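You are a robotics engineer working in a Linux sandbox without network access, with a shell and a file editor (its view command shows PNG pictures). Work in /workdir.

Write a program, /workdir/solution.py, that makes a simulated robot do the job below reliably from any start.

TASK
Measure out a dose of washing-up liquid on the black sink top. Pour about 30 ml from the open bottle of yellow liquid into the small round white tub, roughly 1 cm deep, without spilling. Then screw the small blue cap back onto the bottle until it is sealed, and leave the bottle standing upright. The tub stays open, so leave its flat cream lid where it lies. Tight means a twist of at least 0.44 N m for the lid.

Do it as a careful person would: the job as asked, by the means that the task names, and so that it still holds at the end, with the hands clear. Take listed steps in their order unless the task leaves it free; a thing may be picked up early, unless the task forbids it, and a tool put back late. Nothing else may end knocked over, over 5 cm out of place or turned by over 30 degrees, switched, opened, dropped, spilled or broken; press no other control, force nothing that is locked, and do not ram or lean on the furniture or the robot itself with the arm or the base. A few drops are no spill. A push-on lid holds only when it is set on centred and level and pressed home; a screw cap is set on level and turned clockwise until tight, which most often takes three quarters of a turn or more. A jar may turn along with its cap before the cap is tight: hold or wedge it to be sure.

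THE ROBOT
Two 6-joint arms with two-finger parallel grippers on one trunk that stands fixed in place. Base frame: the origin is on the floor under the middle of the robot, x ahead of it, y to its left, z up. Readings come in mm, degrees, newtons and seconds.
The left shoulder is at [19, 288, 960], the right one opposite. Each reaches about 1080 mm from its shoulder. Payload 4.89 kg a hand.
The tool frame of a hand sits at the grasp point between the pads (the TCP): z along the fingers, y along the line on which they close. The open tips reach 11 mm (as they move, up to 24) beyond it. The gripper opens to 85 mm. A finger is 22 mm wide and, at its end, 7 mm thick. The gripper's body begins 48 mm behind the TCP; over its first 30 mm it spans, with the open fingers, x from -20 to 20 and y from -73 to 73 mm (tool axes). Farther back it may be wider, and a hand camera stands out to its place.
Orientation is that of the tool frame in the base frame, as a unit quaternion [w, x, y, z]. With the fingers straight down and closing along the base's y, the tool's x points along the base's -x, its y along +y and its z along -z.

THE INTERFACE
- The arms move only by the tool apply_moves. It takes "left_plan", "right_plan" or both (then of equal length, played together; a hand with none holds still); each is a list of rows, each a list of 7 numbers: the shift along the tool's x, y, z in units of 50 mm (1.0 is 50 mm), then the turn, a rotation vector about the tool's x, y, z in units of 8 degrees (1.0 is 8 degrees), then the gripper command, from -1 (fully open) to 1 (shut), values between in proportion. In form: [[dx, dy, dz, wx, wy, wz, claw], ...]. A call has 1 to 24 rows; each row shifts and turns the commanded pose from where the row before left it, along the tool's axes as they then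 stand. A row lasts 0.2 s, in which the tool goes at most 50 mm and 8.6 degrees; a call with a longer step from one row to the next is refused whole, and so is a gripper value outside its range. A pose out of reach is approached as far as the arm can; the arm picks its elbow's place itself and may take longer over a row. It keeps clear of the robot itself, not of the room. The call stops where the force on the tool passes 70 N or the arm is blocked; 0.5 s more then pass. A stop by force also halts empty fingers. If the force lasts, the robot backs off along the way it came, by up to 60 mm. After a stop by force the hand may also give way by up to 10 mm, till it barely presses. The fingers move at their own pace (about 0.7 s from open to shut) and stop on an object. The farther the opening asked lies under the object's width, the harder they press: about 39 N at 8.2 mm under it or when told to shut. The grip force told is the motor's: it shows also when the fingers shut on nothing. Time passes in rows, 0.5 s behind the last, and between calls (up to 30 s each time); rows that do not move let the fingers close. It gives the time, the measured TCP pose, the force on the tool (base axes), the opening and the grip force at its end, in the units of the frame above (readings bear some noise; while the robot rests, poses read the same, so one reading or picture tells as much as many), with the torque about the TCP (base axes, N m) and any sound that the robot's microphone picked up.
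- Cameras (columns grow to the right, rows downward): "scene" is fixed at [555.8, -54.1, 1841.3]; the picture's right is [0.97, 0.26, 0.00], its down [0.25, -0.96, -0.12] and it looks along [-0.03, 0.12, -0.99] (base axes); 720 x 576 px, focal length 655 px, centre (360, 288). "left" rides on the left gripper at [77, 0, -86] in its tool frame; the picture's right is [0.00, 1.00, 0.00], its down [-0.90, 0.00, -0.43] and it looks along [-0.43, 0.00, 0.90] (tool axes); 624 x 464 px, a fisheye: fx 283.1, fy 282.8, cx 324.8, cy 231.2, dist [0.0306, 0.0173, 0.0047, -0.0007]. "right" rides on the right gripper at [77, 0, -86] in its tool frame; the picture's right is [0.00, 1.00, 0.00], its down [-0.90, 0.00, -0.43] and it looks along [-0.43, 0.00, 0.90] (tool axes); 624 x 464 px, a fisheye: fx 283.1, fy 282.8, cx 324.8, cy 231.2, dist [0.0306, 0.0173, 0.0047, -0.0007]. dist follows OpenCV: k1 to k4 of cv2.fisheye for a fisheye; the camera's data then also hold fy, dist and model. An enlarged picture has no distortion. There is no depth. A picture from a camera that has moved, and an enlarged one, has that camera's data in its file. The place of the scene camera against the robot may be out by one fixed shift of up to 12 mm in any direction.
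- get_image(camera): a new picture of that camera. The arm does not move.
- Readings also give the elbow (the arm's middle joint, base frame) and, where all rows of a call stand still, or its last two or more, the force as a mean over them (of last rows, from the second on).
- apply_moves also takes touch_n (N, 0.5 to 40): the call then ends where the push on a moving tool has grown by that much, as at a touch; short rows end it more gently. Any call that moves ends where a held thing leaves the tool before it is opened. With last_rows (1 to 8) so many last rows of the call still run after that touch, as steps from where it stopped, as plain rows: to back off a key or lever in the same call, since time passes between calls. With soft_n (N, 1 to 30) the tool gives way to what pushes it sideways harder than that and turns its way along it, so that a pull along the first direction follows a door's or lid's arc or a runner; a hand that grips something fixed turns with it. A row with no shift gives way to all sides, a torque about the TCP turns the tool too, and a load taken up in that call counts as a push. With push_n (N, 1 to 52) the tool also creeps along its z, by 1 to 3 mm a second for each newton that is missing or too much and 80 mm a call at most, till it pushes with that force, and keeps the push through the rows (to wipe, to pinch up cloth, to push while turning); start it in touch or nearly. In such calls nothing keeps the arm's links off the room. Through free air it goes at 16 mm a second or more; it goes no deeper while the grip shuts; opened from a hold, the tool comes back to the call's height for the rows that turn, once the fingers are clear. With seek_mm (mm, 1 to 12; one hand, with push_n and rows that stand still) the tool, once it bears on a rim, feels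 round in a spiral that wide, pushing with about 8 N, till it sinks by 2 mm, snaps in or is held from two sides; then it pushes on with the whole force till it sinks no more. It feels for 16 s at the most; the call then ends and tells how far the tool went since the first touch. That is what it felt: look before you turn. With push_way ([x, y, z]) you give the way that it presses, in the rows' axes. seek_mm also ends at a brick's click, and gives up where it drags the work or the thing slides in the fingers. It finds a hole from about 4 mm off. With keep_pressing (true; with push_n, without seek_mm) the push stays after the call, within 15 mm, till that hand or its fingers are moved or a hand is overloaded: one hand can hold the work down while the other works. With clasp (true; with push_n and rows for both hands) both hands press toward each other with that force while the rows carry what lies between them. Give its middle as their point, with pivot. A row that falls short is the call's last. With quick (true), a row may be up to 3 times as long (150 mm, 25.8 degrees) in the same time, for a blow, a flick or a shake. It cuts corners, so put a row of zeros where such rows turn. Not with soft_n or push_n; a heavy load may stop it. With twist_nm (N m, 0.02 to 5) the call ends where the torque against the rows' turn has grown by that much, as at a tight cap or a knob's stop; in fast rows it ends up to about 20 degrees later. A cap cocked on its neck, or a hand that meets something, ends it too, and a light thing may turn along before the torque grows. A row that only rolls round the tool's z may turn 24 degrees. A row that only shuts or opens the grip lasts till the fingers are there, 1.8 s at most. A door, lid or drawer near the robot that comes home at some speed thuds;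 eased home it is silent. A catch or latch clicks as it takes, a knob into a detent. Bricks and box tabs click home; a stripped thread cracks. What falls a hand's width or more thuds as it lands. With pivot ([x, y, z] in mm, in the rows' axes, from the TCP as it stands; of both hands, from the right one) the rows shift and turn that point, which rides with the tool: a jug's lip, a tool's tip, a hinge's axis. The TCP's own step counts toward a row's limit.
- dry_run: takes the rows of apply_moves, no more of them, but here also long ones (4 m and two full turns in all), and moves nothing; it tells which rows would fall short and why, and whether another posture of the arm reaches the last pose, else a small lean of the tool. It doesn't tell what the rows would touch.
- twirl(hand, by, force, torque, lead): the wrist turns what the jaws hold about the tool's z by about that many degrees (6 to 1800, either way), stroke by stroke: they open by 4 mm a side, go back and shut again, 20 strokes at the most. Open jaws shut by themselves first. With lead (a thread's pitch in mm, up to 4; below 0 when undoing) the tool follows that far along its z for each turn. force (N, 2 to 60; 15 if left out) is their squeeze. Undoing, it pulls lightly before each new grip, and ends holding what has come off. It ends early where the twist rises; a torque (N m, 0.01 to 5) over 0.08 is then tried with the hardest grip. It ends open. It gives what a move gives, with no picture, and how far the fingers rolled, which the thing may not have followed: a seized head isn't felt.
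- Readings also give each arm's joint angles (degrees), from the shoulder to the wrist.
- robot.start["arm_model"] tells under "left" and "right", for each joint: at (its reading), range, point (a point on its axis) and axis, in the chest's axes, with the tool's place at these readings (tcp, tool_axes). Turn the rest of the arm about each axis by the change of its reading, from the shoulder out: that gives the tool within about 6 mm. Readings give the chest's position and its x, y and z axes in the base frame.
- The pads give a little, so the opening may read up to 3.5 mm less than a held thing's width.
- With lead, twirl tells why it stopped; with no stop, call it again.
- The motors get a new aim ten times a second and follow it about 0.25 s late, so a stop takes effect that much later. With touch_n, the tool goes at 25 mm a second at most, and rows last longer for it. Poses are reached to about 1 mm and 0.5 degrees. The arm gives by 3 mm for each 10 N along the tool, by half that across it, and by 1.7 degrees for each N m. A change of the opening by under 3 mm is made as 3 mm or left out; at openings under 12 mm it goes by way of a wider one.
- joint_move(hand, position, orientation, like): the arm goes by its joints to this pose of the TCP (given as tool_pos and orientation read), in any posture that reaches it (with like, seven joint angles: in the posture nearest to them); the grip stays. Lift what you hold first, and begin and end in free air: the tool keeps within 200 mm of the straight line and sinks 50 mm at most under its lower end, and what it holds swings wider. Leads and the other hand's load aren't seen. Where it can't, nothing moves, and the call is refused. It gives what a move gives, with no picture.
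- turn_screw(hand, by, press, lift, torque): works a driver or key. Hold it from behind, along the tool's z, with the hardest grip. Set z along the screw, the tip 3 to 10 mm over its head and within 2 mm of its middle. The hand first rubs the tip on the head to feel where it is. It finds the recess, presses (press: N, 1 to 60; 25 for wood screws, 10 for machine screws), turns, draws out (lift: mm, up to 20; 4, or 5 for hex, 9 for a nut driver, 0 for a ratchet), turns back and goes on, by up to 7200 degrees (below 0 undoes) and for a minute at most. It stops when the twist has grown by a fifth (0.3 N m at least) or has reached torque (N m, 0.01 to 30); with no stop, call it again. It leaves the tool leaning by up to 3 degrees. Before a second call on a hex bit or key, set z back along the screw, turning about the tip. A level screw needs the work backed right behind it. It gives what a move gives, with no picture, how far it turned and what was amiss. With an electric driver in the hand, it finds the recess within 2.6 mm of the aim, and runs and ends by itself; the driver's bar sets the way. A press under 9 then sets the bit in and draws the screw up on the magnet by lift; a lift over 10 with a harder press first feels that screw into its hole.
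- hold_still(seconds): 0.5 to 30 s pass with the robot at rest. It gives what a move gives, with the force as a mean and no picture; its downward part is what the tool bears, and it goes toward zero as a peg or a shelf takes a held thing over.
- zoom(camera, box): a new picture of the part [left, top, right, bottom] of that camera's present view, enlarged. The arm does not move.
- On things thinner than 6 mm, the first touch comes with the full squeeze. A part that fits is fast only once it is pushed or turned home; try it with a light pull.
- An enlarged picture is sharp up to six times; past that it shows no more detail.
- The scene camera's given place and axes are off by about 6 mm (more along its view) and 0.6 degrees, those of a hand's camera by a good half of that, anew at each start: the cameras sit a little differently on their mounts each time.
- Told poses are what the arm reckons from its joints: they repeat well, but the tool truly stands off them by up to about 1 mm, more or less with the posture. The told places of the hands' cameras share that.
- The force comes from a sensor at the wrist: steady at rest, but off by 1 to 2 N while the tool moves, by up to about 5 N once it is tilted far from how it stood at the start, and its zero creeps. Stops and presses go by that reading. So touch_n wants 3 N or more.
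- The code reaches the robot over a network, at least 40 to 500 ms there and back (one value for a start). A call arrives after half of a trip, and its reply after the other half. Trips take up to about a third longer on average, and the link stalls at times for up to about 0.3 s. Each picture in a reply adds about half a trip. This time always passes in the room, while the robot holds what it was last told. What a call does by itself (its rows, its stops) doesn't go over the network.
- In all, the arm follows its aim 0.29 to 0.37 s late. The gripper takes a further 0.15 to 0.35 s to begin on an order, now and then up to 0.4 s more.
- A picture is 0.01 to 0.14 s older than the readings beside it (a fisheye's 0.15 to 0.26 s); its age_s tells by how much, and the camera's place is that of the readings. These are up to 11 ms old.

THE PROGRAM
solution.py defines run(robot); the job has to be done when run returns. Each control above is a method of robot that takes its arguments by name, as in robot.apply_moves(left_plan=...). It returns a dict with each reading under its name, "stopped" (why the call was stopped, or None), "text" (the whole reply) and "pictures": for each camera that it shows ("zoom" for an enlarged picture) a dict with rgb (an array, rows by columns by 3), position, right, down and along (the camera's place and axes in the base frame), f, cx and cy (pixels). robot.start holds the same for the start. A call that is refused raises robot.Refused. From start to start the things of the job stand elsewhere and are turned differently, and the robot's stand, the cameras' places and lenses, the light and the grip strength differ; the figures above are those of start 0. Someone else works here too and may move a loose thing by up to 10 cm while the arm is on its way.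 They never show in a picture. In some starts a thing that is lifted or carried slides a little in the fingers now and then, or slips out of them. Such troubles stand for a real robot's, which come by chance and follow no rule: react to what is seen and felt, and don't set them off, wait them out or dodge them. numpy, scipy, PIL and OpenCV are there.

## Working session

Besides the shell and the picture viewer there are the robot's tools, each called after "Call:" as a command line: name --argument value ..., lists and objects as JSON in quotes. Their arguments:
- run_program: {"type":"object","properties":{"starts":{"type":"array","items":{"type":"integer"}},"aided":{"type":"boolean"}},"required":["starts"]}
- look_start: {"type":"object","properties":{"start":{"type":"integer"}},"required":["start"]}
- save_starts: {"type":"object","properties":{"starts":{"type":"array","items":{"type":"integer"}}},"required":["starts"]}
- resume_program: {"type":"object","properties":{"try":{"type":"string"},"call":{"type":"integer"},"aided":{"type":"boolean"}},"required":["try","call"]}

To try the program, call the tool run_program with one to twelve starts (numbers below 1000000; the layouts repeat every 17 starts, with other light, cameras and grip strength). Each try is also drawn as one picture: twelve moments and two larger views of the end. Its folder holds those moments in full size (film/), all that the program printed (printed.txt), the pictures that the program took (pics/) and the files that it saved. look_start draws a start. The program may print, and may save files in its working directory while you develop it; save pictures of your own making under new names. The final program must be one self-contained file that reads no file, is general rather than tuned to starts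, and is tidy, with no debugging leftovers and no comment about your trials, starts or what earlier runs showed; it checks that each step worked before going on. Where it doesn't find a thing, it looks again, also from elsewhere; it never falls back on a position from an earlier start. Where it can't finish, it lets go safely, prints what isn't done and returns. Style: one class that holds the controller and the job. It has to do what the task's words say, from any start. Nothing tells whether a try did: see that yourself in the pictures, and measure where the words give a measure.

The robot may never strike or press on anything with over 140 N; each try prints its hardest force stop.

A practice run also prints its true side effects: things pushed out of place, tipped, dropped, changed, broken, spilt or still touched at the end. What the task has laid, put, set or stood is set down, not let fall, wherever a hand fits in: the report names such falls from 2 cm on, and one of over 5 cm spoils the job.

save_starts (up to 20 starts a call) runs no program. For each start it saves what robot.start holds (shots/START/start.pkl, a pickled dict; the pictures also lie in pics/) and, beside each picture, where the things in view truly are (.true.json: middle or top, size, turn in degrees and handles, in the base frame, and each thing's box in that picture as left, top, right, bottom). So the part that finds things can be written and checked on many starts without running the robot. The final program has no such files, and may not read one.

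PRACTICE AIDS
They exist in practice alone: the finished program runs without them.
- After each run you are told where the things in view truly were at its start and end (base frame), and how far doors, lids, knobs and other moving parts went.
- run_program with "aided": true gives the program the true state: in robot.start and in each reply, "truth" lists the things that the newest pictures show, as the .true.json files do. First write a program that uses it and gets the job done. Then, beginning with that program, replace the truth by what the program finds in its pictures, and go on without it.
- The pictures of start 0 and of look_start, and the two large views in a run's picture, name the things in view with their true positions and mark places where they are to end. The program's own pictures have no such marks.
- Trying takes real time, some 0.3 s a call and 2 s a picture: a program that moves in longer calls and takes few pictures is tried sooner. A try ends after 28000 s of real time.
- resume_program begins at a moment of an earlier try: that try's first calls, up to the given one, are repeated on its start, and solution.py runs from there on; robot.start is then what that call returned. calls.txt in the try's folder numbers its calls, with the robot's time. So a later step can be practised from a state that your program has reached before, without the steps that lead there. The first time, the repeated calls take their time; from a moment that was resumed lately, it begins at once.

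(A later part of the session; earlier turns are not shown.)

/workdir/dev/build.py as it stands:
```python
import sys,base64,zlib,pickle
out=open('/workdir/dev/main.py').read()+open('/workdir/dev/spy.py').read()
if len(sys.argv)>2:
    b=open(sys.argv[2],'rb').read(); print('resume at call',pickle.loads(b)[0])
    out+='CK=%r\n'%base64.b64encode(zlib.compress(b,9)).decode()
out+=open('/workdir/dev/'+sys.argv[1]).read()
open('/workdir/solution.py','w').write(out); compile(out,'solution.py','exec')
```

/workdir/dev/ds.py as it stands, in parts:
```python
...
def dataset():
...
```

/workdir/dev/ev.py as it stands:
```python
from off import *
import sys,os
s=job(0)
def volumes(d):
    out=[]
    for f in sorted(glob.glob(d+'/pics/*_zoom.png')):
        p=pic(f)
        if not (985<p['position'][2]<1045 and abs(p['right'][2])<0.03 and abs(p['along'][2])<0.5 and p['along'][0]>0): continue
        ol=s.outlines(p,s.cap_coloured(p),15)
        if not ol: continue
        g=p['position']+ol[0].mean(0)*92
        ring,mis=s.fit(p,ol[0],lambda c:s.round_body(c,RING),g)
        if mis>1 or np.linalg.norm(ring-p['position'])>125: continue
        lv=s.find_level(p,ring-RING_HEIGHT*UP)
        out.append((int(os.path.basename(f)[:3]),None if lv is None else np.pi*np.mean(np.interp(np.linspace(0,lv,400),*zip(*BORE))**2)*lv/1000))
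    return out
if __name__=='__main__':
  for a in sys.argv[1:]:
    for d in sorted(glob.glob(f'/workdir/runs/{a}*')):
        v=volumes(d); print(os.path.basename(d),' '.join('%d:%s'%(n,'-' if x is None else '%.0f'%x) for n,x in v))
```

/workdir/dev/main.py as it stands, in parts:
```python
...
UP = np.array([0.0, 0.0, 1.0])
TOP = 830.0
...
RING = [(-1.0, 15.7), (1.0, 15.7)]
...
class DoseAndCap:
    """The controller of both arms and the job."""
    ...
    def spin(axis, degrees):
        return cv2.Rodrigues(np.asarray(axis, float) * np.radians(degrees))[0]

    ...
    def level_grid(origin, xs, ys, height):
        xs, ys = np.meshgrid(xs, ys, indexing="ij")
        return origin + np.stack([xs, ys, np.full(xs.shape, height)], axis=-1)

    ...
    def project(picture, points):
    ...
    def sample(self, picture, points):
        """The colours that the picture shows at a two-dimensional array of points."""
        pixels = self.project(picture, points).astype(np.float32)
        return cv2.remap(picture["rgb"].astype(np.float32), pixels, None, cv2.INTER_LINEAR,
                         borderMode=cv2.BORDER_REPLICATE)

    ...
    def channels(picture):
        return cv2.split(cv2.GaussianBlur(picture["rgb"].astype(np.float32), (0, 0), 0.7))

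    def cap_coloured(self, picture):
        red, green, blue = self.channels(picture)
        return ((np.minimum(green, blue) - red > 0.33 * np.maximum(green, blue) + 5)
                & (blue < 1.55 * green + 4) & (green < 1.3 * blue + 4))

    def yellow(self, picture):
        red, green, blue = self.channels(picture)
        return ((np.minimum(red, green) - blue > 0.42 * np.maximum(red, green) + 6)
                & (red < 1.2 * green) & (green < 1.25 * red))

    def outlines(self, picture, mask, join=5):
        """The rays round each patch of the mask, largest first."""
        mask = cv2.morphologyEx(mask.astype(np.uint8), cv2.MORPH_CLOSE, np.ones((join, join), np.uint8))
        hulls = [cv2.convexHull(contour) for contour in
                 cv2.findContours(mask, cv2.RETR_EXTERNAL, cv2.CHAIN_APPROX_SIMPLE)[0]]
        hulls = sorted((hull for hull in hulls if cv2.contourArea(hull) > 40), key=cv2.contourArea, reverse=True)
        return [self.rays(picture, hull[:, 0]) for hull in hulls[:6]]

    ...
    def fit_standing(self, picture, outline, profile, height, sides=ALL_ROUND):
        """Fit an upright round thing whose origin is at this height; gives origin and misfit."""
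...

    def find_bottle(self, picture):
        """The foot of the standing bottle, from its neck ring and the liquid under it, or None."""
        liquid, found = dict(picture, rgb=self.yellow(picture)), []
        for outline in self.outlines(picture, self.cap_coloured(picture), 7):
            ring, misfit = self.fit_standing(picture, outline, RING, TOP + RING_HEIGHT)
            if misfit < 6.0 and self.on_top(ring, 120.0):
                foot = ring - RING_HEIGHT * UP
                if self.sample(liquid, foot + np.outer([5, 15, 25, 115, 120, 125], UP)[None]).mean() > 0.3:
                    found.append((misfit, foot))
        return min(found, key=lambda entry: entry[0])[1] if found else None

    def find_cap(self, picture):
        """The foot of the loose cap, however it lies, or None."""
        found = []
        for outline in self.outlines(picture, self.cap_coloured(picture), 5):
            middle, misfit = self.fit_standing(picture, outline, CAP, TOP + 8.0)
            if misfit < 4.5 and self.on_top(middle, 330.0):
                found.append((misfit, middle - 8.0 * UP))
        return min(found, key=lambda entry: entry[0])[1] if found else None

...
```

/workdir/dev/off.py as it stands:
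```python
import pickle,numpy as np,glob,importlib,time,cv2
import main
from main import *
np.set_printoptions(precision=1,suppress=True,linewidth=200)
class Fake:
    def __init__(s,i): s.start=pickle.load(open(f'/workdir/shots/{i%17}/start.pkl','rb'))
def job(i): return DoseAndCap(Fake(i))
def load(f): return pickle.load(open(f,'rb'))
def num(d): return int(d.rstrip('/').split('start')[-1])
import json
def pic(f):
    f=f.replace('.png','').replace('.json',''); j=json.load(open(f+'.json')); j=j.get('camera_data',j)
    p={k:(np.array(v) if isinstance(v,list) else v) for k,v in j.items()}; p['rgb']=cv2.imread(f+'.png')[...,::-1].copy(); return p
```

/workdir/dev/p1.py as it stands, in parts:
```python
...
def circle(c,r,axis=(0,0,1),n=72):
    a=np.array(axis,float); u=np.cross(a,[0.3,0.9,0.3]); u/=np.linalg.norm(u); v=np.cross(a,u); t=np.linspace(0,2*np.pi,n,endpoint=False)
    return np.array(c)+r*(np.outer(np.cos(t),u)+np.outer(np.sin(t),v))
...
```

View /tmp/a.png

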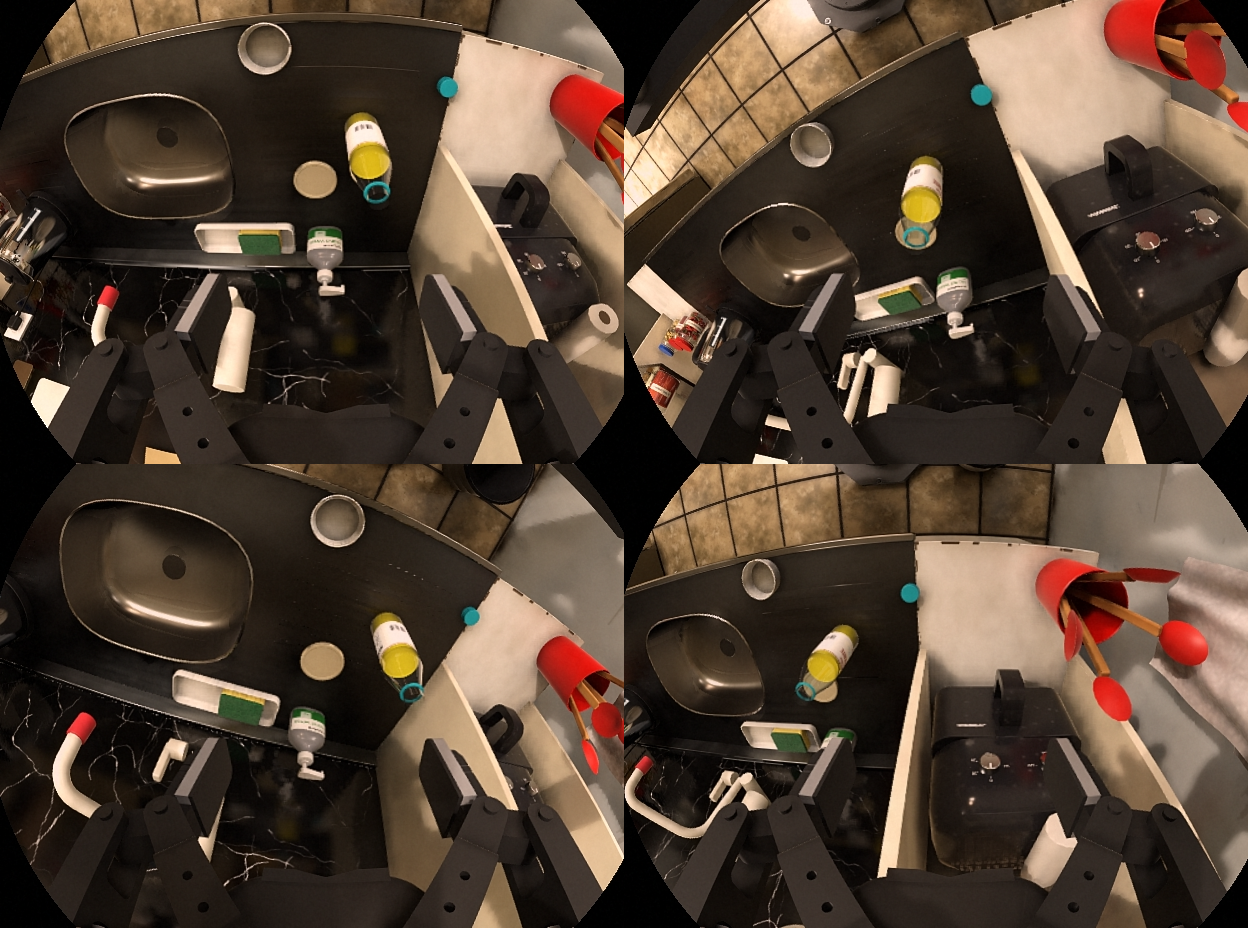

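```bash
cd /workdir/dev; cat > t26.py <<'E'
from ds import *
s=job(0); Y=[];C=[];W=[];miss=[]
for name,p,P in dataset():
    s.corner=np.r_[(P['cap']-[94,-9,0])[:2],TOP]
    b=P['detergent bottle']*[1,1,0]+[0,0,830]
    f=s.find_bottle(p)
    if f is None: miss.append(name)
    elif np.linalg.norm(f-b)>16: print('off',name,f-b)
    px=s.project(p,b+np.outer(np.arange(0,210,5),UP)).astype(int)
    m=np.zeros(p['rgb'].shape[:2],np.uint8); cv2.polylines(m,[px],False,1,30)
    r,g,bl=s.channels(p)
    y=(m>0)&(np.minimum(r,g)-bl>0.3*np.maximum(r,g)+6)&(g>60)
    if y.sum()>100:
        y&=(bl/g<=np.percentile((bl/np.maximum(g,1))[y],50)); Y.append((name,np.median(r[y]/g[y]),np.median(bl[y]/g[y]),np.median(g[y])))
    px=s.project(p,P['cap'][None]+[0,0,8])[0].astype(int); m[:]=0; cv2.circle(m,tuple(map(int,px)),14,1,-1)
    c=(m>0)&(np.minimum(g,bl)-r>25)
    if c.sum()>60: C.append((name,np.median(r[c]/g[c]),np.median(bl[c]/g[c]),np.median(g[c])))
print(len(miss),miss)
for n,A in(('yellow',Y),('cap',C)):
    B=np.array([a[1:] for a in A]); print(n,len(A))
    for j,k in enumerate(('r/g','b/g','g')): print('  ',k,np.percentile(B[:,j],[0,3,10,50,90,97,100]).round(2).tolist(),[A[i][0] for i in np.argsort(B[:,j])[[0,-1]]])
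E
python t26.py 2>&1 | grep -v Warn
```

```text
  y&=(bl/g<=np.percentile((bl/np.maximum(g,1))[y],50)); Y.append((name,np.median(r[y]/g[y]),np.median(bl[y]/g[y]),np.median(g[y])))
  y&=(bl/g<=np.percentile((bl/np.maximum(g,1))[y],50)); Y.append((name,np.median(r[y]/g[y]),np.median(bl[y]/g[y]),np.median(g[y])))
off s10l [ -0.1 -17.2   0. ]
off s53r [-25.3  14.2   0. ]
off r016_start10_003 [  9.9 -18.    0. ]
off r016_start5_003 [17.1  6.6  0. ]
off r030_start108_005 [  8.3 -14.    0. ]
52 ['s0r', 's1l', 's1r', 's3l', 's3r', 's4r', 's5r', 's6l', 's6r', 's9l', 's9r', 's10r', 's11l', 's11r', 's12l', 's12r', 's13r', 's14r', 's15r', 's16r', 's35l', 's35r', 's37l', 's38r', 's39r', 's40l', 's40r', 's41l', 's42l', 's42r', 's43l', 's43r', 's44r', 's45r', 's46l', 's46r', 's47l', 's47r', 's48l', 's49l', 'r010_start3_003', 'r011_start23_003', 'r011_start30_004', 'r013_start3_003', 'r013_start3_006', 'r027_start10_008', 'r028_start103_004', 'r028_start103_008', 'r030_start105_004', 'r030_start105_008', 'r030_start118_005', 'r030_start118_008']
yellow 107
   r/g [1.01, 1.03, 1.04, 1.08, 1.12, 1.19, 1.22] ['s7r', 's48l']
   b/g [0.15, 0.17, 0.18, 0.21, 0.25, 0.26, 0.32] ['r030_start118_005', 's13r']
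   g [98.09, 108.41, 121.56, 159.44, 192.91, 204.37, 210.38] ['s4l', 's12r']
cap 108
   r/g [0.19, 0.21, 0.22, 0.25, 0.27, 0.28, 0.44] ['r016_start4_003', 's36r']
   b/g [0.99, 1.0, 1.03, 1.07, 1.11, 1.12, 1.14] ['r030_start118_008', 'r016_start4_003']
   g [79.87, 97.12, 113.06, 133.09, 152.63, 163.17, 173.92] ['s10r', 's16r']
```

```bash
cd /workdir/dev; cat > t27.py <<'E'
from ds import *
s=job(0); T=[]
for name,p,P in dataset():
    s.corner=np.r_[(P['cap']-[94,-9,0])[:2],TOP]
    b=P['detergent bottle']*[1,1,0]+[0,0,830]
    if s.find_bottle(p) is not None or (name[0]=='s' and name not in('s1l','s6l','s9l','s11l','s42l','s48l','s4r','s5r')): continue
    info=[]
    for o in s.outlines(p,s.cap_coloured(p),7):
        ring,mf=s.fit_standing(p,o,RING,TOP+191)
        if ring is not None and np.linalg.norm((ring-b)[:2])<30:
            info.append((round(mf,1),s.sample(dict(p,rgb=s.yellow(p)),ring-191*UP+np.outer([5,15,25,115,120,125],UP)[None]).round(1)))
    print(name,info)
    c=s.project(p,(b+110*UP)[None])[0]
    im=p['rgb'].copy(); m=np.zeros_like(im); m[s.yellow(p)]=(255,255,0); m[s.cap_coloured(p)]=(0,255,255)
    t=np.hstack([cv2.resize(cv2.getRectSubPix(x,(130,130),tuple(map(float,c))),(160,160)) for x in (im,m)])[...,::-1].copy(); cv2.putText(t,name,(160,10),0,0.4,(0,0,255)); T.append(t)
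while len(T)%4: T.append(T[0]*0)
cv2.imwrite('/tmp/a.png',np.vstack([np.hstack(T[i:i+4]) for i in range(0,len(T),4)]))
E
python t27.py
```

```text
s1l []
s4r []
s5r []
s6l [(np.float64(6.2), array([[0., 0., 0., 1., 1., 1.]], dtype=float32))]
s9l []
s11l []
s42l []
s48l [(np.float64(1.2), array([[0., 0., 0., 0., 0., 0.]], dtype=float32))]
r010_start3_003 []
r011_start23_003 []
r011_start30_004 []
r013_start3_003 []
r013_start3_006 []
r027_start10_008 []
r028_start103_004 [(np.float64(6.0), array([[0., 0., 0., 1., 1., 1.]], dtype=float32))]
r028_start103_008 []
r030_start105_004 []
r030_start105_008 []
r030_start118_005 [(np.float64(1.3), array([[0. , 0. , 0. , 0. , 0. , 0.4]], dtype=float32))]
r030_start118_008 [(np.float64(2.4), array([[0. , 0. , 0. , 0. , 0. , 0.6]], dtype=float32))]
```

View /tmp/a.png

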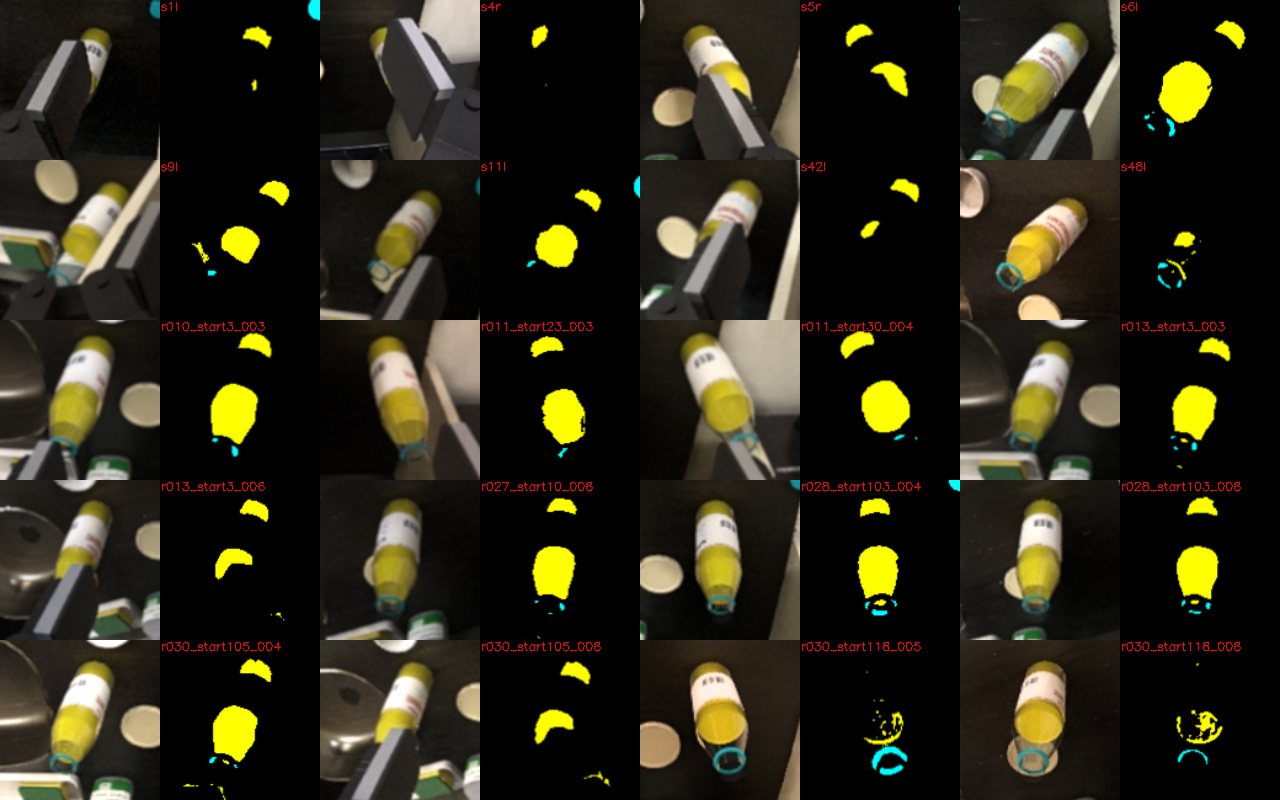

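```bash
cd /workdir/dev; sed -i 's/& (red < 1.2 \* green) & (green < 1.25 \* red))/\& (red < 1.5 * green) \& (green < 1.3 * red))/' main.py; grep -n "red < 1" main.py; cat > t28.py <<'E'
from ds import *
s=job(0); A=[]; H=np.arange(-20,170,5)
for name,p,P in dataset():
    if name[0]=='s': continue
    b=P['detergent bottle']*[1,1,0]+[0,0,830]; t=(p['position']-b)*[1,1,0]; d=np.linalg.norm(t); t/=d
    if d<120: continue
    A.append(s.sample(dict(p,rgb=s.yellow(p)),(b+28*t+np.outer(H,UP))[None])[0])
print(len(A),dict(zip(H.tolist(),np.mean(A,axis=0).round(2).tolist())))
E
python t28.py | sed 's/\(\.[0-9][0-9]\)[0-9]*/\1/g'; grep -ho "V[0-9][0-9][0-9]\.[0-9]" ../runs/*/printed.txt | sort | tr '\n' ' '; python ev.py 01 02 2>/dev/null | cut -c1-32 | tr '\n' ';'
```

```text
353:                & (red < 1.5 * green) & (green < 1.3 * red))
30 {-20: 0.00, -15: 0.07, -10: 0.20, -5: 0.5, 0: 0.76, 5: 0.89, 10: 0.95, 15: 0.97, 20: 0.97, 25: 0.92, 30: 0.75, 35: 0.40, 40: 0.07, 45: 0.0, 50: 0.0, 55: 0.0, 60: 0.0, 65: 0.0, 70: 0.0, 75: 0.0, 80: 0.0, 85: 0.0, 90: 0.0, 95: 0.0, 100: 0.0, 105: 0.00, 110: 0.15, 115: 0.47, 120: 0.91, 125: 1.0, 130: 1.0, 135: 1.0, 140: 0.99, 145: 0.97, 150: 0.93, 155: 0.93, 160: 0.93, 165: 0.93}
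V285.7 V317.1 V332.2 V360.7 V386.6 V389.6 V392.1 V396.4 010_start3 17:392;011_start17 17:350;011_start23 17:381;011_start26 18:376;011_start30 18:348;011_start32 ;011_start33 17:287;012_start33 18:288 22:288;013_start3 18:392 22:392 25:392 ;013_start33 14:289 18:288 21:288;014_start3 93:373;015_start33 13:289 17:288 20:288;016_start10 13:392 17:392 20:392;016_start11 13:354 17:354 20:354;016_start14 13:304 17:304 20:304;016_start2 13:396 17:396 21:397 ;016_start4 14:327 17:327 21:329 ;016_start5 14:396 18:396 21:396 ;017_start11 ;018_start11 ;019_start14 15:303 19:303 24:302;020_start11 15:353 19:353 24:352;020_start14 15:303 19:302 24:303;020_start33 16:286 20:287 25:287;020_start5 16:396 20:396 25:- 28;021_start33 ;022_start14 79:272 82:272 84:272;023_start14 80:270 83:269 85:269;024_start14 ;025_start14 ;026_start2 15:396 19:396 22:396 ;027_start10 23:392 26:392 30:392;027_start5 16:396 20:396 23:396 ;027_start7 15:294 19:295 23:- 25;028_start101 19:318 23:317 27:31;028_start102 15:386 19:387 23:38;028_start103 26:396 30:396 34:39;
```

```bash
cd /workdir/dev; python - <<'E'
s=open('main.py').read()
a=s.index('    def find_bottle(self, picture):'); b=s.index('    def find_cap(self')
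s=s[:a]+'''    def find_bottle(self, picture):
        """The foot of the standing bottle, from the liquid that shows under and over its label, or None."""
        def share(radius, heights, angles=range(-60, 61, 30)):
            return np.mean([self.sample(liquid, feet + radius * toward @ self.spin(UP, angle) + height * UP)
                            for height, angle in product(heights, angles)], axis=0)

        liquid = dict(picture, rgb=self.yellow(picture))
        feet = self.level_grid(self.corner, range(0, 420, 3), range(-560, 120, 3), 0)
        toward = (picture["position"] - feet) * [1.0, 1.0, 0.0]
        toward /= np.linalg.norm(toward, axis=2, keepdims=True) + 1e-9
        score = np.sqrt(share(27, (5, 26)) * share(27, (122, 134))) - share(28, (-10, 42, 75, 106))
        score = cv2.blur(score - 0.5 * share(36, (15, 122), (-90, 90)), (3, 3))
        return feet[np.unravel_index(np.argmax(score), score.shape)] if score.max() > 0.55 else None

'''+s[b:]
open('main.py','w').write(s)
E
cat > t29.py <<'E'
from ds import *
import inspect,textwrap
src=textwrap.dedent(inspect.getsource(DoseAndCap.find_bottle)).replace(" if score.max() > 0.55 else None",", score.max()")
exec(src,main.__dict__); s=job(0); R=[]; t=time.time()
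for name,p,P in dataset():
    s.corner=np.r_[(P['cap']-[94,-9,0])[:2],TOP]
    b=P['detergent bottle']*[1,1,0]+[0,0,830]; f,sc=main.find_bottle(s,p)
    R.append((name,sc,np.linalg.norm(f-b),np.linalg.norm((p['position']-b)[:2])))
print((time.time()-t)/len(R))
for lo,hi in ((0,.2),(.2,.3),(.3,.4),(.4,.5),(.5,.6),(.6,.7),(.7,.8),(.8,1.1)):
    L=[r for r in R if lo<=r[1]<hi]; print(lo,len(L),'err',np.percentile([r[2] for r in L],[50,100]) if L else '',[(r[0],round(r[2]),round(r[3])) for r in L if r[0][0]=='r' and hi<=.7 or r[2]>17 and lo>=.3])
E
python t29.py
```

```text
0.0588905413945516
0 17 err [323.6 564.2] [('r011_start17_003', 320, 105), ('r016_start2_003', 52, 114), ('r027_start7_004', 350, 150), ('r028_start102_004', 320, 117), ('r030_start104_004', 11, 115)]
0.2 2 err [1.8 2.2] []
0.3 2 err [4.9 7.6] [('r016_start14_003', 2, 186)]
0.4 10 err [ 4.5 11.2] []
0.5 21 err [ 5.4 10. ] [('r011_start32_003', 4, 208), ('r012_start33_003', 9, 216), ('r012_start33_006', 6, 220), ('r028_start101_004', 4, 217), ('r028_start101_008', 3, 220), ('r030_start118_005', 3, 216), ('r030_start118_008', 3, 221)]
0.6 34 err [ 5. 10.] [('r011_start33_004', 8, 215), ('r012_start33_008', 6, 256), ('r013_start3_003', 4, 306), ('r013_start3_006', 2, 411), ('r013_start3_008', 4, 240), ('r016_start10_003', 5, 275), ('r016_start11_003', 2, 264), ('r016_start5_003', 7, 234), ('r027_start10_008', 6, 305), ('r028_start103_004', 3, 298), ('r030_start107_004', 6, 234), ('r030_start108_005', 4, 330)]
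0.7 19 err [ 4.2 10. ] []
0.8 3 err [ 4.1 10.6] []
```

```bash
cd /workdir/dev; python - <<'E'
s=open('main.py').read()
s=s.replace('''        score = np.sqrt(share(27, (5, 26)) * share(27, (122, 134))) - share(28, (-10, 42, 75, 106))
        score = cv2.blur(score - 0.5 * share(36, (15, 122), (-90, 90)), (3, 3))
''','''        wet = 0.3 * share(27, (8, 24)) + 0.7 * share(27, (122, 134)) * share(18, (115,), range(-90, 91, 45))
        score = cv2.blur(wet - share(28, (-10, 45, 75, 100)) - 0.5 * share(38, (15, 115), (-90, 90)), (3, 3))
''')
open('main.py','w').write(s)
E
python t29.py
```

```text
0.06639855217050623
0 3 err [ 13.  237.4] []
0.2 9 err [ 88.6 109.7] []
0.3 7 err [ 9.2 98. ] [('s35r', 97, 453), ('s37l', 98, 449), ('s38r', 88, 383)]
0.4 8 err [ 6.5 10. ] []
0.5 6 err [3.6 7.6] [('r011_start17_003', 5, 105), ('r016_start2_003', 2, 114), ('r027_start7_004', 2, 150), ('r028_start102_004', 8, 117), ('r030_start104_004', 1, 115)]
0.6 18 err [ 5. 10.] [('r012_start33_006', 9, 220), ('r013_start3_006', 5, 411), ('r016_start14_003', 6, 186)]
0.7 43 err [4.5 9. ] []
0.8 14 err [ 4.3 10.6] []
```

```bash
cd /workdir/dev; sed -i 's/if score.max() > 0.55 else None/if score.max() > 0.48 else None/' main.py; sed -i 's/0.55 else/0.48 else/' t29.py; python build.py hook9.py
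```

```text
(no output)
```

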